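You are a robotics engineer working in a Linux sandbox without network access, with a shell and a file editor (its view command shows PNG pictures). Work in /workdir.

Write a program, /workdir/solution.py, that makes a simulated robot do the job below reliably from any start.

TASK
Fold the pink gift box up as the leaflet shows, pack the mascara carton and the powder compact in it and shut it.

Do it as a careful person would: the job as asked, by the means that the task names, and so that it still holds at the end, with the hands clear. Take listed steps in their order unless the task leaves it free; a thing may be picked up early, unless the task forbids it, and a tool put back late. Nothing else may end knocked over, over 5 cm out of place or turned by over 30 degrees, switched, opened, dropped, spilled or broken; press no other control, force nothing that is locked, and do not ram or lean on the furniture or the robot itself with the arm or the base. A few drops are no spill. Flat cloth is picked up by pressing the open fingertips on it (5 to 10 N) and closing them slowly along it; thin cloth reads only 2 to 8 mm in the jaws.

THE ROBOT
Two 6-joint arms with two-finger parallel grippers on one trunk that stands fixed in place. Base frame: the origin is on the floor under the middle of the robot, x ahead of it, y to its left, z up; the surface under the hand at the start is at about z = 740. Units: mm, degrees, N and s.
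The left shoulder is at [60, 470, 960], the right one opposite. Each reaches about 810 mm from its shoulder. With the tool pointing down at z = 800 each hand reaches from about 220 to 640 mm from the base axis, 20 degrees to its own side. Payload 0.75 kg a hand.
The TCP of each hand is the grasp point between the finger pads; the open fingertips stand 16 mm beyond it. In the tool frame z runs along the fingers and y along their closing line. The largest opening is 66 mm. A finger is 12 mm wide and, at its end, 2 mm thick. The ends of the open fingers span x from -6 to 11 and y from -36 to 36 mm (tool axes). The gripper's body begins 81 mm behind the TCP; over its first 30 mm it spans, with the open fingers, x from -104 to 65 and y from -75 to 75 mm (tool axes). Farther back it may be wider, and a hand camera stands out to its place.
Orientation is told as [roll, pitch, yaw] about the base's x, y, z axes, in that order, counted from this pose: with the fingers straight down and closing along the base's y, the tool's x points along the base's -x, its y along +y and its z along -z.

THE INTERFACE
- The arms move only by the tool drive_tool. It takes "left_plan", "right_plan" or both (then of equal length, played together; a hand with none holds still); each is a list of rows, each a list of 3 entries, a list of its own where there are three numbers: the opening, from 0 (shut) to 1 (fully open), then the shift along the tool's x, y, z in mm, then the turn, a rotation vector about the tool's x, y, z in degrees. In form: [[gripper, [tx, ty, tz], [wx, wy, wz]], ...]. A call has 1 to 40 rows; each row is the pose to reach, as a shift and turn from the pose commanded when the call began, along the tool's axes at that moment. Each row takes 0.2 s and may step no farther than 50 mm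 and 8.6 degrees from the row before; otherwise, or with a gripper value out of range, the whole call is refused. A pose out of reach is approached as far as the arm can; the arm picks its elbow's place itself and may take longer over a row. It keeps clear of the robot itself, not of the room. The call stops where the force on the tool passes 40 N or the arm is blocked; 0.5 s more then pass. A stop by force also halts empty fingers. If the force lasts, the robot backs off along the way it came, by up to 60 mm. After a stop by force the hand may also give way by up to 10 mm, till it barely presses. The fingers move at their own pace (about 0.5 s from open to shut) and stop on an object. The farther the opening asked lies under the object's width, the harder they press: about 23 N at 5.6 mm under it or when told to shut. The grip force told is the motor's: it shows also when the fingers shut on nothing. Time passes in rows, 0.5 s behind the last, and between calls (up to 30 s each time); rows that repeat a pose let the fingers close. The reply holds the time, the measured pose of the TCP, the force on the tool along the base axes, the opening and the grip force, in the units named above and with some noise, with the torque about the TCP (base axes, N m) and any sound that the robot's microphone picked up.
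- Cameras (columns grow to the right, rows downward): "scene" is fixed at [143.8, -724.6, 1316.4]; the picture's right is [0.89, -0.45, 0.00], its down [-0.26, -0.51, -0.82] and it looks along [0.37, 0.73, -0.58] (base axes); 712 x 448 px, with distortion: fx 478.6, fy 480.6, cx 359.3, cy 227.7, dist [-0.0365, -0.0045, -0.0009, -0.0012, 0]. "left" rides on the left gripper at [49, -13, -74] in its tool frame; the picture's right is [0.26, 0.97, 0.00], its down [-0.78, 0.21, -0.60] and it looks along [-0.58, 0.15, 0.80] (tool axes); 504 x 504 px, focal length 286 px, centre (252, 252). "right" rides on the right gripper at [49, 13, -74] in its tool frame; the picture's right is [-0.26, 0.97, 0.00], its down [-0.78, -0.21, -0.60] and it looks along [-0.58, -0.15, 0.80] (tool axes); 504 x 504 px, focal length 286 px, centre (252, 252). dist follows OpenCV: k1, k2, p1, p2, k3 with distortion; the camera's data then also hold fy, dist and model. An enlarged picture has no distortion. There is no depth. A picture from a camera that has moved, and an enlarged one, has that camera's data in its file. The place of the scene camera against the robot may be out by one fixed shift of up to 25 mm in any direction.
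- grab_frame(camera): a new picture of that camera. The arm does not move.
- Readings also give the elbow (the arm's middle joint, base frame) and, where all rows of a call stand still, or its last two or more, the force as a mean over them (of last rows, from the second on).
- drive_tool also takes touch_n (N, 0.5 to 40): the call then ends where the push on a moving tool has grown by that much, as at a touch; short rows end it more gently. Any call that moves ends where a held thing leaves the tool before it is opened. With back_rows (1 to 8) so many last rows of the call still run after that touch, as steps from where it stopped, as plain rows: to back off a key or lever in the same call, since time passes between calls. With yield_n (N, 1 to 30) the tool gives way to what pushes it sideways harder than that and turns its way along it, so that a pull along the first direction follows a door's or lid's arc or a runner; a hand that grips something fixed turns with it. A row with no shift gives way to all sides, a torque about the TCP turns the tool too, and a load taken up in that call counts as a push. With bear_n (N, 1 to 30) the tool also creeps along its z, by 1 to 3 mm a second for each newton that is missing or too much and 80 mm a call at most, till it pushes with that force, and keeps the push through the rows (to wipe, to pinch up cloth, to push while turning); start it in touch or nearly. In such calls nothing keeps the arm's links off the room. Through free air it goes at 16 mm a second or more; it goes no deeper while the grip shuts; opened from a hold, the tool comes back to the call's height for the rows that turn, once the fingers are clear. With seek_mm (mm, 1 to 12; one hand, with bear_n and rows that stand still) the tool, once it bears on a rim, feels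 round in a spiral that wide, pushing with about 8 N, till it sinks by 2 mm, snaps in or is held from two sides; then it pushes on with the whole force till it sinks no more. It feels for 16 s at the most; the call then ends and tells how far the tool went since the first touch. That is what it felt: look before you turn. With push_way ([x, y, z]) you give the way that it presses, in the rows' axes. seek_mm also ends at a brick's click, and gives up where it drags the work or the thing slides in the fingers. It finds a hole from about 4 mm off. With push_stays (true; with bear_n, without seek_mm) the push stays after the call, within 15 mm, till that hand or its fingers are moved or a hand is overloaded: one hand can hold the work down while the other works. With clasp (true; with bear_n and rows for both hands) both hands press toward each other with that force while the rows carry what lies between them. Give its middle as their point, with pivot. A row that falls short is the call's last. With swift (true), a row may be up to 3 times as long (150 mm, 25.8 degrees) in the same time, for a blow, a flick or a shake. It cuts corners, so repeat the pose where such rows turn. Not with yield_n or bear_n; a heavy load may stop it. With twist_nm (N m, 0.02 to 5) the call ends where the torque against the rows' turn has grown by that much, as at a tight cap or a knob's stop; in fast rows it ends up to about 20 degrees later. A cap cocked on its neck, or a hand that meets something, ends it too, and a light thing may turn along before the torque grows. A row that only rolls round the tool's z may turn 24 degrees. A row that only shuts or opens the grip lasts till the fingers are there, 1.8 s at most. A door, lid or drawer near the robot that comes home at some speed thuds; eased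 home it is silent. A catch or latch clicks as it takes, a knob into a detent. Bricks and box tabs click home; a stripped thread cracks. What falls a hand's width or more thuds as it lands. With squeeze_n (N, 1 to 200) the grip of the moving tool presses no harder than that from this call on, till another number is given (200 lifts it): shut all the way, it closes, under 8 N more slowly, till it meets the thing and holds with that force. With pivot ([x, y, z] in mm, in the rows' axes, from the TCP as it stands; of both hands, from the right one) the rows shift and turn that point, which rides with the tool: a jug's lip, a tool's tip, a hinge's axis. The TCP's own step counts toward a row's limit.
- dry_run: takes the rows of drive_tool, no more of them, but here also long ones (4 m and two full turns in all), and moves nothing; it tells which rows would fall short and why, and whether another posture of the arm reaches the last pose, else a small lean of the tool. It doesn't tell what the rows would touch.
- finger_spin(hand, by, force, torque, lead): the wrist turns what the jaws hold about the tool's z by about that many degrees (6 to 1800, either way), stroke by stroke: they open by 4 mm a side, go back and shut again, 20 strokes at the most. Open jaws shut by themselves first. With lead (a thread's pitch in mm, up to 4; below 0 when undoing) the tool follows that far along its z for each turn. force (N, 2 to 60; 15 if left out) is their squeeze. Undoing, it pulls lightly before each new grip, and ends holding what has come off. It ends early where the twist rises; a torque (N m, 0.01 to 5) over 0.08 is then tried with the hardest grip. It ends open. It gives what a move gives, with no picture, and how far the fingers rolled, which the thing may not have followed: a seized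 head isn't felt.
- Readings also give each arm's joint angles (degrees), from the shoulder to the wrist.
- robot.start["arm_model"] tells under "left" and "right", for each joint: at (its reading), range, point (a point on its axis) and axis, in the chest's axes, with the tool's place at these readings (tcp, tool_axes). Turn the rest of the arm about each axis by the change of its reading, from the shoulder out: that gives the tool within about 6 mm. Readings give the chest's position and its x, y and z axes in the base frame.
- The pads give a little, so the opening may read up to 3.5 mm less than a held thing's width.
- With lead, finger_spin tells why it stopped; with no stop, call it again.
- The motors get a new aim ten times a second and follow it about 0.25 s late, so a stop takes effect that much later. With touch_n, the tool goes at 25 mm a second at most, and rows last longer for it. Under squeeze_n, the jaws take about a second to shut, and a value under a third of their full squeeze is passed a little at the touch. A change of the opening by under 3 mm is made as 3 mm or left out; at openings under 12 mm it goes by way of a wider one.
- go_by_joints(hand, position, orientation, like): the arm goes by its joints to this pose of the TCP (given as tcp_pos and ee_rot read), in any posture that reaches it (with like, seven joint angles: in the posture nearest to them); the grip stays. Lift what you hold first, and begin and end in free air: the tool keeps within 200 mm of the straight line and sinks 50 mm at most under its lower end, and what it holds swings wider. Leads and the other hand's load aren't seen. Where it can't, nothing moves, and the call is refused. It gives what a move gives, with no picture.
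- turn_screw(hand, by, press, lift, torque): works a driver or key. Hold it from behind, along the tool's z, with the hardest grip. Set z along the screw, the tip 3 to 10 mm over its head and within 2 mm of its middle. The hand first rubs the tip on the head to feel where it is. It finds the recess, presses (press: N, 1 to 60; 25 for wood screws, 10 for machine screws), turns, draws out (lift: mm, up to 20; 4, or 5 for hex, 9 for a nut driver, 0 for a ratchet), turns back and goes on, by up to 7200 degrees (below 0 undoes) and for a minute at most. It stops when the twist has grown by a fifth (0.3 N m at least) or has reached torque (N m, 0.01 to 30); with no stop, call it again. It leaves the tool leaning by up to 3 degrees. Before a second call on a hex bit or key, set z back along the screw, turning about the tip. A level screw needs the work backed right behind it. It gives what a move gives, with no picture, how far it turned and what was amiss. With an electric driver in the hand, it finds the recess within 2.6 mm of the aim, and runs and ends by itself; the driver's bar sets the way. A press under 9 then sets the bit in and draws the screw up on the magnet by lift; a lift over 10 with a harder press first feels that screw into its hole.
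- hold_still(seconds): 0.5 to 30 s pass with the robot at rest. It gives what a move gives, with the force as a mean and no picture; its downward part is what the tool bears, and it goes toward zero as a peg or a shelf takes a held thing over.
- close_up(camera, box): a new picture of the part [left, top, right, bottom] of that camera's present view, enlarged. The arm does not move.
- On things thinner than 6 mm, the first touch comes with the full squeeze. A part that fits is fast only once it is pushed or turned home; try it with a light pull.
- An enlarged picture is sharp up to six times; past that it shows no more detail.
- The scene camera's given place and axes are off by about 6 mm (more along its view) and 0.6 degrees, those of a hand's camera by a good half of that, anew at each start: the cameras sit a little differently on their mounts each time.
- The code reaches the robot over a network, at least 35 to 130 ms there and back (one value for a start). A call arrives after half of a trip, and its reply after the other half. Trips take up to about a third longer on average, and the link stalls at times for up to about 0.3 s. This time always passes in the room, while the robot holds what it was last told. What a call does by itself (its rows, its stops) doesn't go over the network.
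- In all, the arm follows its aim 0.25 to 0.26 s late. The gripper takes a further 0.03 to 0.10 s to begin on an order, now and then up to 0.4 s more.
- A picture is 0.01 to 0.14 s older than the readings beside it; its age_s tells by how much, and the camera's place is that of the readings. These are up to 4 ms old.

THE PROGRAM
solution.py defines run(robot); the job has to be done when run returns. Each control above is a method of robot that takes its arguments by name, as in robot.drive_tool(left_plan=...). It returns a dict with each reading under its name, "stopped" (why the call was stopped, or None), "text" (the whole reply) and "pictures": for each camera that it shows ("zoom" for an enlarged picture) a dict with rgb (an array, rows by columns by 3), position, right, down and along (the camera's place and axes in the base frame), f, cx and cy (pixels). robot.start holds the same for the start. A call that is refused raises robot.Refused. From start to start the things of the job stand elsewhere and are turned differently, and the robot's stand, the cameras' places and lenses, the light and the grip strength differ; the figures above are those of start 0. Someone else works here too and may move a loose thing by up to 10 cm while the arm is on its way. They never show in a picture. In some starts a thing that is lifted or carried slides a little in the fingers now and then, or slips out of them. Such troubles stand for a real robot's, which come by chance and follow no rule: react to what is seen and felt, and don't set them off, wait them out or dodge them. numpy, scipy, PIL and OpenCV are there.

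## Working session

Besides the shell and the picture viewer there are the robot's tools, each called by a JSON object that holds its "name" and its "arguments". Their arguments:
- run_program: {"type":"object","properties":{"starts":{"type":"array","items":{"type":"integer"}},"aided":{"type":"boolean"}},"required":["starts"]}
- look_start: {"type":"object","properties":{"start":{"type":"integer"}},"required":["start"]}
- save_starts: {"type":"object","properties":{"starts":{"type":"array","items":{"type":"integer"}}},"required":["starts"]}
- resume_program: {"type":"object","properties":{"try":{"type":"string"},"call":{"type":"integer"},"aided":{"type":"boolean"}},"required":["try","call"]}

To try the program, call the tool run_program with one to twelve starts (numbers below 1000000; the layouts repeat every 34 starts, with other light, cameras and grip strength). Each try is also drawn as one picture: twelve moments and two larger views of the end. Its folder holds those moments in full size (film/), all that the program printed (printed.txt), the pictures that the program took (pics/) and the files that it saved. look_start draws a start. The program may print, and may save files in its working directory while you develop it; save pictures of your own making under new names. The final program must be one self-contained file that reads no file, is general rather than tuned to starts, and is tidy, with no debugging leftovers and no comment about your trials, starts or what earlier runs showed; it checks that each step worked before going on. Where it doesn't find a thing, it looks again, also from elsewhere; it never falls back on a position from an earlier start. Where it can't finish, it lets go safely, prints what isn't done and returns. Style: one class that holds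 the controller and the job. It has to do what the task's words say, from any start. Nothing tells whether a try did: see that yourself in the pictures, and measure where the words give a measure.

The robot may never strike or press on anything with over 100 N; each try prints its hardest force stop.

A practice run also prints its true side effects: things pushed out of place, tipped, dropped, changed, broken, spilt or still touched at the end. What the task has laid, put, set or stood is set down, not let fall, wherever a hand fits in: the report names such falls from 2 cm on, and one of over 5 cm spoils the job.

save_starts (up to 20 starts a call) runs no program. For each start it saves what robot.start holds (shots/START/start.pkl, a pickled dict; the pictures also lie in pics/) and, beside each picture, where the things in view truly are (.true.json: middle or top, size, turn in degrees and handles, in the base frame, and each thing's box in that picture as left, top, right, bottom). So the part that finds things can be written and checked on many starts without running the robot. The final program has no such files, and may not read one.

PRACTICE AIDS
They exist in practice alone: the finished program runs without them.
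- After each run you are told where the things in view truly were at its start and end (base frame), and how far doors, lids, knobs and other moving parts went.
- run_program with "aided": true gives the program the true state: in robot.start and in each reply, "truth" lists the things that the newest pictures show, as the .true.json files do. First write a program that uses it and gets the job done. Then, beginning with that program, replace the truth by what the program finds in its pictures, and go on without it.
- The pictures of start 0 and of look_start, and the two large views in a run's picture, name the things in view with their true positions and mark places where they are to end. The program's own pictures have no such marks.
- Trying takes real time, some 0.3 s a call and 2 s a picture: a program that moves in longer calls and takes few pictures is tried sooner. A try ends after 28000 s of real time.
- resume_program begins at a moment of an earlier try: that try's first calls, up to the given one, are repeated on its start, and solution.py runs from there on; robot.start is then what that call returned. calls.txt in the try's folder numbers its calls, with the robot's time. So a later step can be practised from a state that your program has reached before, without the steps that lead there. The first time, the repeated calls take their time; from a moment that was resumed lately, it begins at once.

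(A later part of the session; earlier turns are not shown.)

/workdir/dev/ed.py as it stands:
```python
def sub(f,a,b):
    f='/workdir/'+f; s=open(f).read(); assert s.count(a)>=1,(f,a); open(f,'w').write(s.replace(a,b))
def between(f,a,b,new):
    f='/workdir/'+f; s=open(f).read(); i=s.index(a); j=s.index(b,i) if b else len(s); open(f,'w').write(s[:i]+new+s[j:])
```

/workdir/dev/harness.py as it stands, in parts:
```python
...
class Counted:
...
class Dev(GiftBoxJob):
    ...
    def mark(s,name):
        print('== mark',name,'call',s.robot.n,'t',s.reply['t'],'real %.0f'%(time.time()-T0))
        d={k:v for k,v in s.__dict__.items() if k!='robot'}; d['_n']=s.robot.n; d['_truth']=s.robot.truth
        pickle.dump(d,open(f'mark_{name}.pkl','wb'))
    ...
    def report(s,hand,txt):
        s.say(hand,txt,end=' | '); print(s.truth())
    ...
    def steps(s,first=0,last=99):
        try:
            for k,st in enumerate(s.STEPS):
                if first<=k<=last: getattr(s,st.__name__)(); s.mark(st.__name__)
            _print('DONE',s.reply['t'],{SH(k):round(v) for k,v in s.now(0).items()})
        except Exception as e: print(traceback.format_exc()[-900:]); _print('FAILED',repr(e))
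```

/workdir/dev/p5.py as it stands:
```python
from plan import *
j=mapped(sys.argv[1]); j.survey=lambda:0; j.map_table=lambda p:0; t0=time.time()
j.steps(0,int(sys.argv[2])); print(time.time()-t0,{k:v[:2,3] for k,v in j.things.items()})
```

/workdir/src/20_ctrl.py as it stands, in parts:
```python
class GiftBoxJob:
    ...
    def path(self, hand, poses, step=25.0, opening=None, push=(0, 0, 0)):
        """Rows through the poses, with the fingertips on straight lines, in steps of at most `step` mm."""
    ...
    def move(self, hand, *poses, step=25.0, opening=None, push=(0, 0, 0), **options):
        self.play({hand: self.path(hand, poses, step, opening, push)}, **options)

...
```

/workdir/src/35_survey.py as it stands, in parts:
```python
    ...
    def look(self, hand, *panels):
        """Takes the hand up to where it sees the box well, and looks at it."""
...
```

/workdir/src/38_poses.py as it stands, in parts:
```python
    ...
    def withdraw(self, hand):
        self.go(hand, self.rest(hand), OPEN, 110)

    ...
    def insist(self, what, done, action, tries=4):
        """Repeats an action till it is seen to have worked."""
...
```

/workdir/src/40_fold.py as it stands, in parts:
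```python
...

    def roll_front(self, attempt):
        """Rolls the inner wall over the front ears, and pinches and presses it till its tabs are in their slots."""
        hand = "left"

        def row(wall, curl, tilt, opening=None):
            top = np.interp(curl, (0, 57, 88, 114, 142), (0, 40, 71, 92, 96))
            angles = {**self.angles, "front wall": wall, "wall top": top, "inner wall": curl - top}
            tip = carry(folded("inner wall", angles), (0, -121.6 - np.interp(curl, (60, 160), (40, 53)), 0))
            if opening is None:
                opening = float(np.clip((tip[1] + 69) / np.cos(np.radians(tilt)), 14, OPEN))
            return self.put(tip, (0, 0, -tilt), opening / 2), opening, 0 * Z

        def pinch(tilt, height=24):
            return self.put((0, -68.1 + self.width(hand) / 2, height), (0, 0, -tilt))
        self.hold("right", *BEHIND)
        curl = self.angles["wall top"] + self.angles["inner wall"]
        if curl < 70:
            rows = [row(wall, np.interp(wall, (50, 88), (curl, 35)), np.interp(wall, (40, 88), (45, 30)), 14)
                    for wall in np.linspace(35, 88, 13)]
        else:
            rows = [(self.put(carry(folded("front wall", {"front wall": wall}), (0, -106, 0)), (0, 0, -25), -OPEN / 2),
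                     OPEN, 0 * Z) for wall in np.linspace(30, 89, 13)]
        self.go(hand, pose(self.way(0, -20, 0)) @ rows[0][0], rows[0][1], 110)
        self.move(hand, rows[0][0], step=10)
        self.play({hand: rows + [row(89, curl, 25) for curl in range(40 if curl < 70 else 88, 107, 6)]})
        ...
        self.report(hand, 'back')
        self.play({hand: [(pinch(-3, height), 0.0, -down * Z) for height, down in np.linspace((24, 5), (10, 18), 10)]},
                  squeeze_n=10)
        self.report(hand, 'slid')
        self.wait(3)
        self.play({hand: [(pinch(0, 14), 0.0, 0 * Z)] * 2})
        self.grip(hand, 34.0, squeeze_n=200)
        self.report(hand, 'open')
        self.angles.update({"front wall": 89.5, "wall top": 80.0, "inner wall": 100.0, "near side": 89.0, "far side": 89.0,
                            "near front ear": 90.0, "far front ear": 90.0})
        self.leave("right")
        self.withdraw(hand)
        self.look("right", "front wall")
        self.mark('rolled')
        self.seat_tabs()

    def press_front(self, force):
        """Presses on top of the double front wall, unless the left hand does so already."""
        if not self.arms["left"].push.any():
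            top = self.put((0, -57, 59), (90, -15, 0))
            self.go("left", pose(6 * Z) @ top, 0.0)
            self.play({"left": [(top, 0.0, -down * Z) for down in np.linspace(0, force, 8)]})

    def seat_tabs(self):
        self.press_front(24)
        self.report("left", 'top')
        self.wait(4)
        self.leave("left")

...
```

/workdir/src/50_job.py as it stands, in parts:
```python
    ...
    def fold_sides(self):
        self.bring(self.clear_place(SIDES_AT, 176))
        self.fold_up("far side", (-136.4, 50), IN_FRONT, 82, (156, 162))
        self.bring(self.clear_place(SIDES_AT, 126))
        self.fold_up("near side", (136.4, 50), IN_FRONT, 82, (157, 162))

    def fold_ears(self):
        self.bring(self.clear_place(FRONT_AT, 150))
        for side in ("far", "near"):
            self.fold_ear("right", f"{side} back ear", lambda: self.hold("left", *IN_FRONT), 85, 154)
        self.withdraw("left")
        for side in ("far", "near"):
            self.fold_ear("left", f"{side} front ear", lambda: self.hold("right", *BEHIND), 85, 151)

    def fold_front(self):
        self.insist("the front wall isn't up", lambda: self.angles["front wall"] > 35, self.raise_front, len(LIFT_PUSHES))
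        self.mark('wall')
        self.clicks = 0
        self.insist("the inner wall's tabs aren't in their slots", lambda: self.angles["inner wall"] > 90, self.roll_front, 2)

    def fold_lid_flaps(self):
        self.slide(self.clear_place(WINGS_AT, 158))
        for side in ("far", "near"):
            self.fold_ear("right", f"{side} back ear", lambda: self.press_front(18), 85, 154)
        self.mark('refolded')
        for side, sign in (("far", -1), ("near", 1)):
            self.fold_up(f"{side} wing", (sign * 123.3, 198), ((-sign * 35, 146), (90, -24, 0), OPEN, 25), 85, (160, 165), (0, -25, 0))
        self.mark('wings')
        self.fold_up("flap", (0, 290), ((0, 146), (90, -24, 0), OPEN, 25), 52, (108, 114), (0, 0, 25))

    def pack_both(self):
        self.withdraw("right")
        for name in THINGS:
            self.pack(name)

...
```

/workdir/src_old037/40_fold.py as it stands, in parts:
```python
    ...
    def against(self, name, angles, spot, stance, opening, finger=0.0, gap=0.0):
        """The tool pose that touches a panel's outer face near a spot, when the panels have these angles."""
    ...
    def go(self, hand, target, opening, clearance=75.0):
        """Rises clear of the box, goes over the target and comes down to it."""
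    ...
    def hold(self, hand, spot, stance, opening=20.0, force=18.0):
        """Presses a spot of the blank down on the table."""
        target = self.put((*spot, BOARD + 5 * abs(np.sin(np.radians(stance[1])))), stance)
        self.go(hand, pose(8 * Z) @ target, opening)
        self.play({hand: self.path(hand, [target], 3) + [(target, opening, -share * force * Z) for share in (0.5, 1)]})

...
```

```bash
cd /workdir; cut -c1-190 runs/048_start23/log.txt | head -90
```

```text
drag {'r': (0, 30)} 399,-77,181 > 387,-40,181
254 see r  |  box 387,-44,181 d=-0,-0,-0.2 
262 r over tip -33,29,22 err 0,1,-0 F 6,6,2 w 28 | fbe=144 fs=85 box 387,-44,181 d=-0,-0,-0.2 
269 see r fbe~76 fs~87 | fbe=84 fs=83 box 387,-43,181 d=-0,-1,-0.2 
272 r over tip -58,23,27 err 1,0,-0 F 8,6,2 w 0 | fbe=156 box 387,-43,181 d=-0,-1,-0.2 
279 see r fbe~75 fs~87 | fbe=93 box 387,-43,181 d=-0,-1,-0.2 
283 r over tip 31,28,22 err -2,1,0 F 3,5,2 w 27 | nbe=143 ns=85 box 387,-43,181 d=-0,-1,-0.2 
290 see r nbe~91 ns~85 | nbe=84 ns=83 box 387,-43,181 d=-1,-1,-0.2 
293 r over tip 58,23,27 err -1,0,1 F -1,0,2 w 0 | nbe=157 box 387,-43,181 d=-1,-1,-0.2 
300 see r nbe~91 ns~84 | nbe=93 box 387,-43,181 d=-1,-0,-0.2 
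310 l over tip -39,-27,28 err 1,-1,0 F 9,-9,3 w 27 | ffe=151 fs=81 box 385,-41,181 d=1,-2,-0.2 
317 see l ffe~86 fs~81 | ffe=89 fs=78 box 385,-41,181 d=-0,1,-0.2 
321 l over tip 39,-28,28 err -2,-1,0 F 4,-8,3 w 29 | nfe=146 ns=81 box 385,-41,181 d=-0,1,-0.2 
328 see l nfe~89 ns~83 | nfe=86 box 385,-41,181 d=-1,1,-0.2 
== mark fold_ears call 328 t 639.3 real 602
    edge 5 -1.2 [1.7 1.9 0.5]
    top [ 5.   6.1 -2.1]
337 see l wt~1 |  box 385,-41,180 d=-0,2,-1.2 
    edge 5 -1.2 [ 2.7  3.4 -0.7]
    top [ 3.1  2.1 -2.4]
347 see l wt~17 | wt=17 box 385,-42,180 d=-1,2,-0.8 
351 l wall up tip -1,-34,106 err -1,-2,2 F 5,-7,3 w 50 | fw=80 iw=7 nfe=87 wt=35 box 385,-42,180 d=-1,2,-0.8 
358 see l fw~48 wt~17 | fw=44 iw=1 nfe=86 box 385,-42,180 d=1,2,-1.2 
== mark wall call 358 t 695.0 real 668
362 l over tip -1,-43,46 err -1,3,8 F 5,-9,10 w 52 | ffe=96 fs=80 fw=91 iw=65 nfe=97 wt=31 box 385,-42,180 d=1,2,-1.2 
364 l down tip -2,-47,38 err -2,9,25 F 10,-14,21 w 35 | ffe=91 fs=83 fw=90 iw=106 nfe=91 ns=83 wt=21 box 385,-42,180 d=1,2,-1.2 
366 l pinch tip -2,-50,37 err -2,0,13 F 7,-13,15 w 28 | fs=84 iw=110 ns=84 wt=26 box 385,-42,180 d=1,2,-1.2 
368 l rock tip -3,-54,39 err -3,0,15 F -0,2,9 w 20 | iw=113 wt=31 box 385,-42,180 d=1,2,-1.2 
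370 l rock tip -3,-57,37 err -3,1,13 F 10,-16,12 w 16 | fs=86 iw=115 ns=86 wt=44 box 386,-42,180 d=-0,2,-1.2 
372 l rock tip -3,-59,38 err -3,1,14 F -4,4,7 w 10 | iw=123 wt=50 box 386,-42,180 d=-0,2,-1.2 
374 l back tip -3,-60,37 err -3,3,13 F 8,-13,11 w 8 | fs=88 iw=122 ns=88 wt=58 box 386,-42,180 d=-0,2,-1.2 
376 l slid tip 2,-61,7 err 2,3,-3 F 0,1,14 w 10 | iw=119 wt=60 box 386,-42,180 d=-0,2,-1.2 
380 l open tip -0,-61,14 err -0,3,-0 F -8,14,-4 w 34 | ffe=90 iw=113 nfe=90 wt=50 box 385,-42,180 d=1,2,-1.2 
388 see r fw~68 | ffe=88 fw=52 iw=70 nfe=86 wt=34 box 386,-38,181 d=-1,13,-0.4 
  (true box taken)
== mark rolled call 388 t 736.5 real 725
392 l top tip 1,-58,59 err 1,-1,-0 F -4,5,24 w 0 | fs=89 fw=47 iw=84 ns=89 wt=37 box 386,-38,181 d=0,0,0.0 tilt 1
403 l over tip -3,-45,41 err -3,1,4 F 0,-1,4 w 50 | ffe=90 fs=90 fw=89 iw=71 nfe=90 ns=90 wt=34 box 385,-38,181 d=1,-0,0.0 
405 l down tip -2,-56,16 err -2,0,3 F 6,-10,3 w 26 | iw=110 wt=49 box 385,-38,180 d=1,-0,-1.0 
407 l pinch tip -3,-62,18 err -3,-7,-6 F 3,-9,-8 w 8 | fw=90 iw=122 wt=58 box 386,-39,180 d=0,1,-1.0 tilt 1
409 l back tip -2,-62,21 err -2,2,-3 F 3,-6,-4 w 8 | bw=2 box 385,-38,180 d=1,-0,-1.0 tilt 2
411 l slid tip 3,-64,5 err 3,0,-5 F -2,5,15 w 10 | bw=0 iw=119 wt=61 box 383,-38,181 d=3,-0,0.0 
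415 l open tip 0,-62,16 err 0,2,2 F -8,14,-4 w 34 | fw=89 iw=111 wt=49 box 383,-38,181 d=3,-0,0.0 
423 see r fw~60 | ffe=88 fw=52 iw=71 nbe=92 nfe=88 wt=34 box 381,-27,180 d=-0,9,-1.2 
  (true box taken)
== mark rolled call 423 t 796.2 real 794
427 l top tip 2,-56,58 err 2,1,-1 F -3,6,29 w 0 | fw=46 iw=85 wt=38 box 381,-27,181 d=0,0,1.0 
Traceback (most recent call last):
  File "/workdir/dev/harness.py", line 81, in steps
    if first<=k<=last: getattr(s,st.__name__)(); s.mark(st.__name__)
                       ~~~~~~~~~~~~~~~~~~~~~~^^
  File "job", line 1390, in fold_front
  File "job", line 880, in insist
harness.GiftBoxJob.Stuck: the inner wall's tabs aren't in their slots
```

```bash
cd /workdir; for s in 12 31; do grep -E "fs=|ns=" runs/040_start$s/log.txt | cut -c1-150 | sed -e 's/tip.*|//' -e 's/box.*//' | head -40; echo; done
```

```text
247 see r fs~11 | fs=11 
251 r over  fs=132 
258 see r fs~78 | fs=76 
357 see r ns~24 | ns=10 
361 r over  ns=132 
368 see r ns~80 | ns=77 
390 r over  fbe=151 fs=70 
400 r over  nbe=148 ns=68 
423 see l ffe~72 fs~72 | ffe=88 fs=68 
426 l over  nfe=149 ns=71 
488 l wall up  ffe=134 fs=77 fw=49 iw=8 nfe=133 ns=79 wt=108 
494 see l fw~41 wt~213 | ffe=88 fs=74 fw=19 iw=7 nfe=87 ns=76 wt=70 
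498 l wall up  ffe=133 fs=81 fw=83 iw=2 nfe=131 ns=82 wt=89 
504 see l fw~48 wt~69 | ffe=88 fs=75 fw=36 iw=7 nfe=87 ns=77 wt=70 
510 r pressed  fbe=83 fs=92 nbe=81 nfe=88 ns=92 
530 see r nbe~78 fbe~41 | fs=77 ns=78 
541 r pressed  fbe=78 fs=92 nbe=77 ns=92 
562 see r nbe~78 fbe~74 | fs=77 nfe=87 ns=78 

102 see r fs~9 | fs=6 
113 see r fs~14 | fs=16 
117 r over  fs=131 
124 see r fs~79 | fs=76 
134 see r ns~15 | ns=14 
138 r over  ns=132 
145 see r ns~81 | ns=77 
167 r over  fbe=150 fs=69 
177 r over  nbe=147 ns=70 
200 see l ffe~89 fs~70 | ffe=90 fs=67 
247 r pressed  fbe=82 fs=92 nbe=81 ns=90 
267 see r nbe~78 fbe~106 | bw=0 fbe=78 fs=76 iw=61 nbe=80 nfe=87 ns=78 
278 r pressed  fbe=74 ffe=88 fs=91 fw=50 iw=69 nbe=76 nfe=89 ns=92 wt=38 
296 see r  | fbe=85 ffe=90 fs=76 iw=61 nbe=80 nfe=88 ns=78 
```

```bash
cd /workdir; cat > /tmp/e.py <<'E'
import sys; sys.path.insert(0,'/workdir/dev')
from ed import *
sub('src/50_job.py','82, (156, 162))','80, (153, 158))')
sub('src/50_job.py','82, (157, 162))','80, (155, 160))')
sub('src/50_job.py','''self.hold("left", *IN_FRONT), 85, 154)''','''self.hold("left", *IN_FRONT), 75, 161)''')
sub('src/50_job.py','''self.hold("right", *BEHIND), 85, 151)''','''self.hold("right", *BEHIND), 75, 154)''')
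sub('src/50_job.py','self.press_front(18), 85, 154)','self.press_front(18), 75, 154)')
sub('src/50_job.py','''        self.insist("the inner wall's tabs aren't in their slots", lambda: self.angles["inner wall"] > 90, self.roll_front, 2)
''','''        self.insist("the inner wall's tabs aren't in their slots", lambda: self.angles["front wall"] > 80, self.roll_front, 2)
        self.mark('rolled')
        self.seat_tabs()
''')
sub('src/40_fold.py','''    def roll_front(self, attempt):''','''    def square_sides(self):
        """Nudges both side walls upright, so that the front ears lie low enough for the wall to roll over them."""
        for name, sign in (("far side", -1), ("near side", 1)):
            arc = [self.against(name, {name: angle}, (sign * 116, -45), (90, -23, 0), 0.0) for angle in range(68, 101, 4)]
            self.go("left", arc[0], 0.0)
            self.move("left", *arc, arc[-1], arc[-1], *arc[::-2], step=4)
            self.angles[name] = 89.0
            self.report("left", 'square')

    def roll_front(self, attempt):''')
sub('src/40_fold.py','''        curl = self.angles["wall top"] + self.angles["inner wall"]
''','''        self.square_sides()
        curl = self.angles["wall top"] + self.angles["inner wall"]
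''')
between('src/40_fold.py','        self.angles.update({"front wall": 89.5','    def press_front','''        self.angles.update({"front wall": 89.5, "wall top": 80.0, "inner wall": 100.0})
        self.look(hand, "front wall")

''')
sub('src/40_fold.py','''        self.press_front(24)
''','''        self.withdraw("right")
        self.press_front(24)
''')
E
python3 /tmp/e.py; cat > solution.py <<'E'
import sys; sys.path.insert(0,'/workdir/dev')
from harness import *
def run(robot): Dev(Counted(robot)).steps(0,9)
E
cd dev; python3 p5.py 038_start22 3 | tail -n +12
```

```text
== fold_sides 616 
drag {'r': (0, 30)} 400,-80,180 > 388,-40,180
over platform=42r[88 66 18][ 52.  26. 121.  37.  13. 109.]
over platform=42l[ 88 -66  18][ 59.  34. 104.  17.  19. 136.]
== fold_ears 1287 
== wall 1439 
square range=8l2
square platform=29l[114 -45  26][ 61.  35. 100.  25.  27. 130.]
over platform=31l[114 -45  40][ 61.  33. 100.  23.  29. 132.]
down hands=26[-33.  19. 104.]
slid hands=30[-33.  16. 104.]
== rolled 1639 
== fold_front 1721 
DONE 0.0 {}
7.153138637542725 {'mascara carton': array([479., 247.]), 'powder compact': array([334., 294.])}
```

```bash
cd /workdir; cat > /tmp/e.py <<'E'
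import sys; sys.path.insert(0,'/workdir/dev')
from ed import *
sub('src/40_fold.py','''            arc = [self.against(name, {name: angle}, (sign * 116, -45), (90, -23, 0), 0.0) for angle in range(68, 101, 4)]
            self.go("left", arc[0], 0.0)''','''            arc = [self.against(name, {name: angle}, (sign * 120, -30), (90, -23, 0), 50.0, -sign * 25)
                   for angle in range(66, 100, 4)]
            self.go("left", arc[0], 50.0)''')
E
python3 /tmp/e.py; cd dev; python3 p5.py 038_start22 3 | tail -n +17
```

```text
== wall 1439 
down hands=26[-33.  19. 104.]
slid hands=30[-33.  16. 104.]
== rolled 1626 
== fold_front 1708 
DONE 0.0 {}
6.785998582839966 {'mascara carton': array([479., 247.]), 'powder compact': array([334., 294.])}
```

{"name": "run_program", "arguments": {"starts": [22,12,31,26], "aided": true}}

```text
start 22: the program ran to its end; ended at 974 s after 517 calls; force stops 1, the hardest at 40 N; side effects: giftbox lid is still touched; picture: runs/049_start22/film.png
truly, at the start (base frame, mm): pink gift box middle [246.0, 44.0, 741.0], turned -173.0 degrees; mascara carton middle [479.0, 247.0, 749.0], turned 98.0 degrees; pink gift box inside top [246.0, 43.0, 743.0], turned -173.0 degrees; powder compact middle [334.0, 294.0, 749.0], turned -16.0 degrees; pink gift box back wall middle [257.0, -49.0, 741.0], turned to -0.0 degrees (shut 90.0, open 0.0); pink gift box left side middle [354.0, 57.0, 741.0], turned to -0.0 degrees (shut 90.0, open 0.0); pink gift box left back ear middle [365.0, -35.0, 741.0], turned to 0.0 degrees (shut 90.0, open 0.0); pink gift box front wall middle [235.0, 138.0, 741.0], turned to -0.0 degrees (shut 90.0, open 0.0); pink gift box left front ear middle [343.0, 149.0, 741.0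], turned to -0.0 degrees (shut 90.0, open 0.0); pink gift box lid middle [267.0, -138.0, 741.0], turned to -0.0 degrees (shut 90.0, open 0.0); pink gift box right back ear middle [149.0, -60.0, 741.0], turned to 0.0 degrees (shut 90.0, open 0.0); pink gift box wall top middle [231.0, 169.0, 741.0], turned to -0.0 degrees (shut 90.0, open 0.0); pink gift box left lid wing middle [364.0, -129.0, 741.0], turned to 0.0 degrees (shut 90.0, open 0.0); yellow square bead middle [356.0, 460.0, 752.0], turned -90.0 degrees; pink square bead middle [406.0, 460.0, 752.0], turned -90.0 degrees; charm ring middle [406.0, 510.0, 762.0], turned -90.0 degrees
truly, at the end (base frame, mm): pink gift box middle [341.0, -149.0, 801.0], turned 179.0 degrees; mascara carton middle [343.0, -147.0, 820.0], turned 88.0 degrees; pink gift box inside top [341.0, -148.0, 803.0], turned 179.0 degrees; powder compact middle [342.0, -126.0, 779.0], turned -8.0 degrees; pink gift box lid middle [339.0, -169.0, 976.0], turned to 9.6 degrees (shut 90.0, open 0.0); pink gift box back wall middle [340.0, -179.0, 888.0], turned to 26.4 degrees (shut 90.0, open 0.0); pink gift box right lid wing middle [265.0, -147.0, 975.0], turned to 95.8 degrees (shut 90.0, open 0.0); pink gift box lid flap middle [340.0, -137.0, 1041.0], turned to 69.7 degrees (shut 90.0, open 0.0); pink gift box left lid wing middle [421.0, -150.0, 976.0], turned to 79.1 degrees (shut 90.0, open 0.0); pink gift box right back ear middle [289.0, -153.0, 870.0], turned to 88.5 degrees (shut 90.0, open 0.0); pink gift box left back ear middle [392.0, -155.0, 870.0], turned to 88.5 degrees (shut 90.0, open 0.0); pink gift box right side middle [260.0, -123.0, 813.0], turned to 91.3 degrees (shut 90.0, open 0.0); pink gift box left side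 middle [422.0, -126.0, 814.0], turned to 91.3 degrees (shut 90.0, open 0.0); pink gift box inner wall middle [342.0, -96.0, 760.0], turned to 97.8 degrees (shut 90.0, open 0.0); pink gift box wall top middle [342.0, -71.0, 769.0], turned to 81.4 degrees (shut 90.0, open 0.0); pink gift box front wall middle [342.0, -94.0, 753.0], turned to 89.6 degrees (shut 90.0, open 0.0)
truly, parts that move: pink gift box back wall turns from 90 (shut) to 0 (open) degrees: -0 at the start, -0.4 to 90.7 on the way, 26.4 at the end; pink gift box left side turns from 90 (shut) to 0 (open) degrees: -0 at the start, -0 to 159 on the way, 91.3 at the end; pink gift box left back ear turns from 90 (shut) to 0 (open) degrees: 0 at the start, -71.8 to 150.9 on the way, 88.5 at the end; pink gift box front wall turns from 90 (shut) to 0 (open) degrees: -0 at the start, -0 to 90.5 on the way, 89.6 at the end; pink gift box left front ear turns from 90 (shut) to 0 (open) degrees: -0 at the start, -71.9 to 153.3 on the way, 89.6 at the end; pink gift box lid turns from 90 (shut) to 0 (open) degrees: -0 at the start, -0.2 to 39 on the way, 9.6 at the end; pink gift box right back ear turns from 90 (shut) to 0 (open) degrees: 0 at the start, -68.4 to 150.8 on the way, 88.5 at the end; pink gift box wall top turns from 90 (shut) to 0 (open) degrees: -0 at the start, -0 to 98.2 on the way, 81.4 at the end
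DONE 973.4 {'bw': 26, 'fs': 91, 'fbe': 88, 'fw': 79, 'ffe': 90, 'lid': 10, 'nbe': 88, 'wt': 81, 'iw': 98, 'flap': 70, 'ns': 91, 'nw': 96, 'nfe': 90}

start 12: the program ran to its end; ended at 1278 s after 678 calls; force stops 0; side effects: none; picture: runs/049_start12/film.png
truly, at the start (base frame, mm): pink gift box middle [432.0, -116.0, 741.0], turned -14.0 degrees; mascara carton middle [589.0, 249.0, 749.0], turned -123.0 degrees; pink gift box inside top [432.0, -115.0, 743.0], turned -14.0 degrees; powder compact middle [307.0, 116.0, 749.0], turned 120.0 degrees; pink gift box front wall middle [409.0, -208.0, 741.0], turned to -0.0 degrees (shut 90.0, open 0.0); pink gift box wall top middle [401.0, -238.0, 741.0], turned to -0.0 degrees (shut 90.0, open 0.0); pink gift box left side middle [326.0, -90.0, 741.0], turned to -0.0 degrees (shut 90.0, open 0.0); pink gift box left front ear middle [303.0, -180.0, 741.0], turned to -0.0 degrees (shut 90.0, open 0.0); pink gift box inner wall middle [394.0, -267.0, 741.0], turned to -0.0 degrees (shut 90.0, open 0.0); pink gift box back wall middle [454.0, -25.0, 741.0], turned to -0.0 degrees (shut 90.0, open 0.0); pink gift box right side middle [538.0, -143.0, 741.0], turned to -0.0 degrees (shut 90.0, open 0.0); pink gift box right front ear middle [515.0, -233.0, 741.0], turned to -0.0 degrees (shut 90.0, open 0.0); pink gift box left back ear middle [348.0, 0.0, 741.0], turned to 0.0 degrees (shut 90.0, open 0.0); pink gift box right back ear middle [560.0, -53.0, 741.0], turned to 0.0 degrees (shut 90.0, open 0.0); pink gift box lid middle [476.0, 61.0, 741.0], turned to -0.0 degrees (shut 90.0, open 0.0); pink gift box left lid wing middle [382.0, 88.0, 741.0], turned to 0.0 degrees (shut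 90.0, open 0.0)
truly, at the end (base frame, mm): pink gift box middle [385.0, -2.0, 741.0], turned 179.0 degrees; mascara carton middle [386.0, -37.0, 752.0], turned -91.0 degrees; pink gift box inside top [385.0, -3.0, 743.0], turned 179.0 degrees; powder compact middle [384.0, 13.0, 752.0], turned 86.0 degrees; pink gift box right back ear middle [332.0, -64.0, 769.0], turned to 89.5 degrees (shut 90.0, open 0.0); pink gift box back wall middle [384.0, -69.0, 769.0], turned to 87.8 degrees (shut 90.0, open 0.0); pink gift box left back ear middle [436.0, -66.0, 769.0], turned to 89.5 degrees (shut 90.0, open 0.0); pink gift box lid middle [385.0, -9.0, 795.0], turned to 93.8 degrees (shut 90.0, open 0.0); pink gift box right lid wing middle [310.0, -5.0, 774.0], turned to 95.0 degrees (shut 90.0, open 0.0); pink gift box right side middle [304.0, 0.0, 769.0], turned to 89.9 degrees (shut 90.0, open 0.0); pink gift box left lid wing middle [463.0, -8.0, 774.0], turned to 88.3 degrees (shut 90.0, open 0.0); pink gift box left side middle [467.0, -3.0, 769.0], turned to 89.9 degrees (shut 90.0, open 0.0); pink gift box wall top middle [387.0, 62.0, 797.0], turned to 82.3 degrees (shut 90.0, open 0.0); pink gift box right front ear middle [334.0, 63.0, 769.0], turned to 89.6 degrees (shut 90.0, open 0.0); pink gift box lid flap middle [386.0, 54.0, 770.0], turned to 86.0 degrees (shut 90.0, open 0.0); teal bottle cap middle [381.0, -465.0, 758.0], turned -90.0 degrees
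truly, parts that move: pink gift box front wall turns from 90 (shut) to 0 (open) degrees: -0 at the start, -0 to 90.4 on the way, 89.5 at the end; pink gift box wall top turns from 90 (shut) to 0 (open) degrees: -0 at the start, -0 to 97.2 on the way, 82.3 at the end; pink gift box left side turns from 90 (shut) to 0 (open) degrees: -0 at the start, -0 to 152.3 on the way, 89.9 at the end; pink gift box left front ear turns from 90 (shut) to 0 (open) degrees: -0 at the start, -48.8 to 153.1 on the way, 89.6 at the end; pink gift box inner wall turns from 90 (shut) to 0 (open) degrees: -0 at the start, -0 to 110 on the way, 96.9 at the end; pink gift box back wall turns from 90 (shut) to 0 (open) degrees: -0 at the start, -0.4 to 90.5 on the way, 87.8 at the end; pink gift box right side turns from 90 (shut) to 0 (open) degrees: -0 at the start, -0 to 152 on the way, 89.9 at the end; pink gift box right front ear turns from 90 (shut) to 0 (open) degrees: -0 at the start, -48.3 to 148.4 on the way, 89.6 at the end
DONE 1277.6 {'fw': 88, 'wt': 82, 'fs': 90, 'ffe': 90, 'iw': 97, 'bw': 88, 'ns': 90, 'nfe': 90, 'fbe': 90, 'nbe': 90, 'lid': 94, 'flap': 86, 'nw': 95}

start 31: the program ran to its end; ended at 932 s after 500 calls; force stops 1, the hardest at 46 N; side effects: none; picture: runs/049_start31/film.png
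truly, at the start (base frame, mm): pink gift box middle [386.0, -6.0, 741.0], turned -179.0 degrees; mascara carton middle [551.0, 197.0, 749.0], turned 11.0 degrees; pink gift box inside top [386.0, -8.0, 743.0], turned -179.0 degrees; powder compact middle [409.0, 224.0, 749.0], turned 161.0 degrees; pink gift box inner wall middle [383.0, 149.0, 741.0], turned to -0.0 degrees (shut 90.0, open 0.0); pink gift box wall top middle [383.0, 119.0, 741.0], turned to -0.0 degrees (shut 90.0, open 0.0); pink gift box front wall middle [384.0, 88.0, 741.0], turned to -0.0 degrees (shut 90.0, open 0.0); pink gift box back wall middle [388.0, -100.0, 741.0], turned to -0.0 degrees (shut 90.0, open 0.0); pink gift box right side middle [277.0, -8.0, 741.0], turned to -0.0 degrees (shut 90.0, open 0.0); pink gift box right back ear middle [279.0, -101.0, 741.0], turned to 0.0 degrees (shut 90.0, open 0.0); pink gift box right front ear middle [275.0, 84.0, 741.0], turned to -0.0 degrees (shut 90.0, open 0.0); pink gift box left front ear middle [493.0, 89.0, 741.0], turned to -0.0 degrees (shut 90.0, open 0.0); pink gift box lid middle [390.0, -189.0, 741.0], turned to -0.0 degrees (shut 90.0, open 0.0); pink gift box left side middle [495.0, -4.0, 741.0], turned to -0.0 degrees (shut 90.0, open 0.0); pink gift box left back ear middle [497.0, -96.0, 741.0], turned to 0.0 degrees (shut 90.0, open 0.0); pink gift box right lid wing middle [292.0, -194.0, 741.0], turned to 0.0 degrees (shut 90.0, open 0.0)
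truly, at the end (base frame, mm): pink gift box middle [386.0, -7.0, 741.0], turned 179.0 degrees; mascara carton middle [386.0, -41.0, 752.0], turned 91.0 degrees; pink gift box inside top [386.0, -9.0, 743.0], turned 179.0 degrees; powder compact middle [387.0, 9.0, 752.0], turned 130.0 degrees; pink gift box right back ear middle [334.0, -70.0, 768.0], turned to 89.5 degrees (shut 90.0, open 0.0); pink gift box back wall middle [386.0, -75.0, 769.0], turned to 87.8 degrees (shut 90.0, open 0.0); pink gift box left back ear middle [438.0, -71.0, 769.0], turned to 89.5 degrees (shut 90.0, open 0.0); pink gift box lid middle [386.0, -14.0, 795.0], turned to 93.7 degrees (shut 90.0, open 0.0); pink gift box right lid wing middle [311.0, -11.0, 774.0], turned to 95.2 degrees (shut 90.0, open 0.0); pink gift box right side middle [305.0, -6.0, 769.0], turned to 91.1 degrees (shut 90.0, open 0.0); pink gift box left lid wing middle [464.0, -12.0, 774.0], turned to 88.7 degrees (shut 90.0, open 0.0); pink gift box left side middle [468.0, -8.0, 769.0], turned to 90.0 degrees (shut 90.0, open 0.0); pink gift box wall top middle [387.0, 57.0, 796.0], turned to 91.4 degrees (shut 90.0, open 0.0); pink gift box inner wall middle [387.0, 53.0, 769.0], turned to 87.9 degrees (shut 90.0, open 0.0); gold flat bead middle [456.0, 410.0, 750.0], turned -90.0 degrees; teal bottle cap middle [431.0, -465.0, 758.0], turned -90.0 degrees
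truly, parts that move: pink gift box inner wall turns from 90 (shut) to 0 (open) degrees: -0 at the start, -0 to 109.9 on the way, 87.9 at the end; pink gift box wall top turns from 90 (shut) to 0 (open) degrees: -0 at the start, -0 to 97.8 on the way, 91.4 at the end; pink gift box front wall turns from 90 (shut) to 0 (open) degrees: -0 at the start, -0 to 90.4 on the way, 89.5 at the end; pink gift box back wall turns from 90 (shut) to 0 (open) degrees: -0 at the start, -0.8 to 90.5 on the way, 87.8 at the end; pink gift box right side turns from 90 (shut) to 0 (open) degrees: -0 at the start, -0 to 156.8 on the way, 91.1 at the end; pink gift box right back ear turns from 90 (shut) to 0 (open) degrees: 0 at the start, -64.6 to 148.5 on the way, 89.5 at the end; pink gift box right front ear turns from 90 (shut) to 0 (open) degrees: -0 at the start, -64.7 to 150.9 on the way, 89.6 at the end; pink gift box left front ear turns from 90 (shut) to 0 (open) degrees: -0 at the start, -72.9 to 154.3 on the way, 89.6 at the end
DONE 931.5 {'iw': 88, 'wt': 91, 'fw': 89, 'bw': 88, 'ns': 91, 'nbe': 90, 'nfe': 90, 'ffe': 90, 'lid': 94, 'fs': 90, 'fbe': 90, 'nw': 95, 'flap': 86}

start 26: the program ran to its end; ended at 1119 s after 583 calls; force stops 0; side effects: giftbox lid is still touched; picture: runs/049_start26/film.png
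truly, at the start (base frame, mm): pink gift box middle [402.0, -263.0, 741.0], turned 160.0 degrees; mascara carton middle [445.0, 82.0, 749.0], turned 180.0 degrees; pink gift box inside top [401.0, -264.0, 743.0], turned 160.0 degrees; powder compact middle [297.0, 9.0, 749.0], turned 60.0 degrees; pink gift box left back ear middle [473.0, -386.0, 741.0], turned to 0.0 degrees (shut 90.0, open 0.0); pink gift box left side middle [505.0, -299.0, 741.0], turned to -0.0 degrees (shut 90.0, open 0.0); pink gift box back wall middle [370.0, -351.0, 741.0], turned to -0.0 degrees (shut 90.0, open 0.0); pink gift box left lid wing middle [431.0, -471.0, 741.0], turned to 0.0 degrees (shut 90.0, open 0.0); pink gift box lid middle [340.0, -435.0, 741.0], turned to -0.0 degrees (shut 90.0, open 0.0); pink gift box left front ear middle [536.0, -212.0, 741.0], turned to -0.0 degrees (shut 90.0, open 0.0); gift box leaflet middle [706.0, -289.0, 873.0], turned -74.0 degrees; pink gift box front wall middle [434.0, -174.0, 741.0], turned to -0.0 degrees (shut 90.0, open 0.0); pink gift box right back ear middle [268.0, -313.0, 741.0], turned to 0.0 degrees (shut 90.0, open 0.0); pink gift box right side middle [299.0, -226.0, 741.0], turned to -0.0 degrees (shut 90.0, open 0.0); pink gift box wall top middle [444.0, -145.0, 741.0], turned to -0.0 degrees (shut 90.0, open 0.0); pink gift box right lid wing middle [247.0, -405.0, 741.0], turned to 0.0 degrees (shut 90.0, open 0.0)
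truly, at the end (base frame, mm): pink gift box middle [346.0, -139.0, 797.0], turned 178.0 degrees; mascara carton middle [338.0, -138.0, 816.0], turned -90.0 degrees; powder compact middle [341.0, -114.0, 777.0], turned -19.0 degrees; pink gift box lid middle [345.0, -172.0, 970.0], turned to 9.9 degrees (shut 90.0, open 0.0); pink gift box back wall middle [344.0, -176.0, 881.0], turned to 28.0 degrees (shut 90.0, open 0.0); pink gift box right lid wing middle [270.0, -149.0, 971.0], turned to 94.8 degrees (shut 90.0, open 0.0); pink gift box lid flap middle [345.0, -143.0, 1037.0], turned to 68.7 degrees (shut 90.0, open 0.0); pink gift box left lid wing middle [425.0, -154.0, 971.0], turned to 82.5 degrees (shut 90.0, open 0.0); pink gift box right back ear middle [293.0, -148.0, 866.0], turned to 88.0 degrees (shut 90.0, open 0.0); pink gift box left back ear middle [397.0, -152.0, 866.0], turned to 88.9 degrees (shut 90.0, open 0.0); pink gift box right side middle [265.0, -113.0, 812.0], turned to 89.9 degrees (shut 90.0, open 0.0); pink gift box left side middle [427.0, -118.0, 812.0], turned to 91.3 degrees (shut 90.0, open 0.0); pink gift box inner wall middle [347.0, -83.0, 762.0], turned to 97.2 degrees (shut 90.0, open 0.0); pink gift box wall top middle [348.0, -59.0, 773.0], turned to 82.0 degrees (shut 90.0, open 0.0); pink gift box front wall middle [348.0, -80.0, 755.0], turned to 89.5 degrees (shut 90.0, open 0.0); pink gift box right front ear middle [295.0, -81.0, 758.0], turned to 89.6 degrees (shut 90.0, open 0.0)
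truly, parts that move: pink gift box left back ear turns from 90 (shut) to 0 (open) degrees: 0 at the start, -69.9 to 151.6 on the way, 88.9 at the end; pink gift box left side turns from 90 (shut) to 0 (open) degrees: -0 at the start, -0 to 158.4 on the way, 91.3 at the end; pink gift box back wall turns from 90 (shut) to 0 (open) degrees: -0 at the start, -0.2 to 90.6 on the way, 28 at the end; pink gift box left lid wing turns from 90 (shut) to 0 (open) degrees: 0 at the start, 0 to 166 on the way, 82.5 at the end; pink gift box lid turns from 90 (shut) to 0 (open) degrees: -0 at the start, -0.3 to 39 on the way, 9.9 at the end; pink gift box left front ear turns from 90 (shut) to 0 (open) degrees: -0 at the start, -69.9 to 152.1 on the way, 89.6 at the end; pink gift box front wall turns from 90 (shut) to 0 (open) degrees: -0 at the start, -0 to 90.5 on the way, 89.5 at the end; pink gift box right back ear turns from 90 (shut) to 0 (open) degrees: 0 at the start, -49.1 to 150.1 on the way, 88 at the end
DONE 1118.7 {'fbe': 89, 'fs': 91, 'bw': 28, 'fw': 90, 'lid': 10, 'ffe': 90, 'nbe': 88, 'ns': 90, 'wt': 82, 'nw': 95, 'nfe': 90, 'iw': 97, 'flap': 69}
```

```bash
cd /workdir; cut -c1-170 runs/049_start22/log.txt | grep -v -E "^(near|calib|[0-9]+ (masc|powd))" 
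```

```text
off [ 0.2 -0.2] -0.3 [array([-0.3, -0.1, -0.3,  0.9,  0.5,  1.5]), array([-0.6,  0.3,  0.1,  1.3, -0. ,  2.2])]
== mark mapped call 31 t 44.5 real 42
drag {'l': (-55, -95), 'r': (-55, 160)} 246,44,187 > 385,-80,180
48 see r  |  box 373,-64,181 d=-1,-0,0.0 
drag {'r': (0, 30)} 373,-65,181 > 384,-80,181
60 see r  |  box 384,-80,181 d=0,0,0.4 
off [-1.1 -0.4] -0.3 [array([-0.1, -0.3, -0.1,  0.9,  0.5,  1.6]), array([-0.5, -0.4,  0.5,  1.3, -0. ,  2.3])]
== mark lay_out call 90 t 147.7 real 141
    edge 5 0.7 [0.9 1.9 2.8]
    top [11.4 -5.6 -7.1]
102 see r fs~8 | fs=8 box 382,-80,180 d=1,-0,0.1 
109 r over tip -11,49,30 err -0,-1,2 F -9,-4,12 w 66 | fbe=-36 ffe=-36 fs=150 box 381,-80,179 d=2,-0,-0.9 
116 see r fs~95 | fbe=-38 ffe=-38 fs=93 box 381,-80,179 d=-0,-1,0.3 
drag {'r': (0, 30)} 380,-81,179 > 401,-80,179
130 see r  |  box 395,-77,179 d=-0,1,-0.1 
drag {'r': (0, 30)} 393,-76,179 > 401,-80,179
142 see r  |  box 402,-80,179 d=-1,-0,0.1 
    edge 5 1.1 [-1.9  1.4  1.3]
    top [-8.6  2.   1. ]
155 see r ns~-1 |  box 402,-80,179 d=-1,0,-0.1 
    edge 5 1.0 [-1.9  1.6  0.8]
    top [-1.3  2.1 -1.7]
165 see r ns~16 | ns=13 box 403,-79,180 d=-1,-0,0.5 
172 r over tip 12,49,29 err 2,-1,2 F 5,-6,14 w 66 | nbe=-43 nfe=-43 ns=151 box 403,-79,180 d=-1,-0,0.5 
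179 see r ns~95 | nbe=-36 nfe=-36 ns=92 box 403,-79,180 d=-1,-0,0.1 
== mark fold_sides call 179 t 316.3 real 334
drag {'r': (0, 30)} 401,-80,180 > 388,-40,180
195 see r  |  box 392,-39,180 d=-1,-0,-0.1 
203 r over tip -38,25,23 err 0,1,0 F 7,6,3 w 29 | fbe=151 fs=82 box 392,-39,180 d=-1,-0,-0.1 
210 see r fbe~93 fs~85 | fbe=88 box 392,-39,180 d=-0,-1,-0.1 
214 r over tip 37,24,23 err -1,1,-0 F -5,-4,-0 w 27 | nbe=151 ns=82 box 392,-39,180 d=-0,-1,-0.1 
221 see r nbe~95 ns~84 | nbe=88 box 392,-39,180 d=-1,-1,-0.1 
231 l over tip -41,-25,28 err 1,-0,0 F 10,-10,2 w 27 | ffe=153 fs=79 box 389,-37,180 d=2,-3,-0.1 
238 see l ffe~74 fs~80 | ffe=90 fs=77 box 389,-37,180 d=-0,0,-0.3 
242 l over tip 41,-26,28 err -1,-1,-0 F 4,-8,3 w 27 | nfe=149 ns=79 box 389,-37,180 d=-0,0,-0.3 
249 see l nfe~91 ns~79 | nfe=88 ns=78 box 389,-37,180 d=-1,0,-0.3 
== mark fold_ears call 249 t 485.4 real 516
    edge 5 0.3 [1.4 1.6 0.5]
    top [ 1.5 -0.  -0.6]
258 see l wt~17 | wt=16 box 390,-37,180 d=2,2,-0.3 
262 l wall up tip 0,-33,105 err 0,-2,1 F 7,-8,2 w 50 | fw=81 iw=9 wt=33 box 390,-37,180 d=2,2,-0.3 
269 see l fw~48 wt~16 | fw=44 wt=19 box 390,-37,180 d=-0,-0,-0.5 
== mark wall call 269 t 525.4 real 562
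272 l square tip -79,-32,34 err 0,-2,-0 F 10,-10,1 w 50 | ffe=88 fs=92 iw=3 box 390,-37,180 d=-0,-0,-0.5 
277 l square tip 78,-30,34 err -0,0,0 F -5,8,-4 w 50 | ns=92 box 390,-37,180 d=-0,-0,-0.5 
283 l over tip -1,-45,44 err -1,1,6 F 4,-6,7 w 52 | ffe=90 fw=90 iw=29 nfe=90 wt=69 box 390,-37,180 d=-0,-0,-0.5 
STOP 285 stopped in row 11 (left hand): the held thing left the tool; the commanded pose is now the measured one
286 l down tip -1,-54,17 err -1,2,3 F 5,-7,6 w 26 | iw=60 wt=98 box 389,-38,180 d=1,1,-0.5 
288 l pinch tip -0,-56,20 err -0,-1,-4 F -6,7,-4 w 20 | bw=2 fw=89 iw=79 wt=86 box 389,-38,180 d=1,1,-0.5 tilt 2
290 l rock tip -0,-61,18 err -0,-3,-6 F -10,13,-5 w 10 | bw=0 fw=90 iw=110 wt=69 box 389,-38,180 d=1,1,-0.5 
292 l back tip 1,-62,19 err 1,1,-5 F 6,-10,-1 w 9 | iw=105 wt=75 box 388,-38,181 d=2,1,0.5 tilt 1
SOUND 294 click, click
294 l slid tip 3,-63,3 err 3,1,-7 F -8,14,21 w 9 | iw=100 wt=80 box 388,-38,181 d=2,1,0.5 
298 l open tip -0,-64,12 err -0,0,-2 F -7,11,-5 w 34 | iw=99 box 388,-38,181 d=2,1,0.5 
304 see l fw~90 |  box 388,-38,181 d=-0,-0,0.1 
== mark rolled call 304 t 580.8 real 640
311 l top tip 1,-58,60 err 1,-1,1 F -6,6,28 w 0 |  box 387,-40,181 d=1,2,0.1 
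== mark fold_front call 314 t 603.0 real 660
325 see r  |  box 389,88,180 d=-0,1,0.2 
== mark refolded call 325 t 621.6 real 676
    edge 5 0.8 [-0.3 -0.3  3.2]
    top [ 9.1 -6.2 -2.5]
338 see r fw~12 | fw=12 box 389,87,179 d=-0,-2,-0.8 
343 r over tip -11,201,19 err 1,1,-1 F -2,-1,3 w 66 | fw=166 box 389,87,179 d=-0,-2,-0.8 
350 see r fw~100 | fw=98 box 389,87,179 d=0,-1,-0.2 
STOP 355 stopped in row 5 (left hand): the force on the tool passed its limit at 40 N (the readings are from after the stop); the commanded pose is now the measured one
the near wing isn't folded up: stopped in row 5 (left hand): the force on the tool passed its limit at 40 N (the readings are from after the stop); the commanded pose is 
365 see r  | fw=79 box 391,88,179 d=-0,0,0.4 
    edge 5 1.3 [-0.7  1.5  1.4]
    top [ 0.8  1.7 -1.4]
378 see r nw~18 | nw=13 box 391,88,179 d=-1,-2,0.4 
383 r over tip 11,200,21 err -0,-1,1 F 2,-2,4 w 66 | nw=162 box 390,88,179 d=-0,-2,0.4 
390 see r nw~185 | nw=96 box 390,88,179 d=0,-1,0.4 
== mark wings call 390 t 743.9 real 818
    edge 5 0.3 [ 2.4 -4.8  1.1]
    top [ 3.  -8.2  0.8]
404 see r flap~36 | flap=1 box 388,92,179 d=-7,-5,0.2 
  (true box taken)
    edge 5 0.3 [0.6 0.  0.6]
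    top [ 0.4 -0.6  0.5]
414 see r flap~24 | flap=16 box 388,92,179 d=-2,-2,0.4 
419 r over tip -1,209,53 err -1,1,-0 F -2,3,-2 w 66 | flap=103 box 388,92,179 d=-2,-2,0.4 
426 see r flap~63 | flap=59 box 388,92,179 d=-0,-0,0.4 
== mark fold_lid_flaps call 426 t 803.3 real 895
== mark pack_both call 462 t 861.5 real 945
472 see r  | iw=98 box 384,-3,180 d=-0,-0,-0.2 
485 r let go tip -1,214,165 err -1,1,1 F -1,1,-4 w 34 | bw=19 flap=56 iw=99 wt=81 box 384,-3,180 d=-0,-0,-0.2 
488 r upright tip -0,67,150 err -0,1,-1 F 5,6,1 w 14 | bw=87 fbe=90 lid=9 nbe=90 box 384,-3,180 d=-0,-0,-0.2 
491 r let go tip -0,212,65 err -0,1,-0 F -1,-1,3 w 14 | bw=41 fbe=88 lid=1 nbe=88 box 384,-3,180 d=-0,-0,-0.2 
== mark raised call 493 t 924.1 real 1035
498 r upright tip -1,76,91 err -1,1,-0 F 5,6,2 w 14 | bw=88 fbe=90 iw=98 lid=3 nbe=90 box 384,-3,180 d=-0,-0,-0.2 
500 r over tip -8,54,73 err -8,2,11 F 9,17,18 w 50 | bw=91 fbe=94 lid=39 nbe=94 box 388,1,181 d=-4,-4,0.8 
503 l flap in tip -0,-48,98 err -0,-0,-1 F 5,-6,2 w 0 | fbe=97 nbe=97 box 388,4,181 d=-4,-7,0.8 
505 l tucked tip 0,-57,66 err 0,-1,0 F -2,2,3 w 0 |  box 390,13,181 d=-6,-16,0.8 
508 l home tip -2,-47,57 err -2,-5,-5 F -2,0,3 w 0 | fbe=96 flap=119 nbe=96 box 393,17,180 d=-9,-20,-0.2 
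517 see r lid~-8 bw~105 | bw=26 fbe=88 flap=70 lid=10 nbe=88 box 341,-149,179 d=-2,82,17.8 tilt 63
  (true box taken)
== mark shut call 517 t 973.4 real 1108
```

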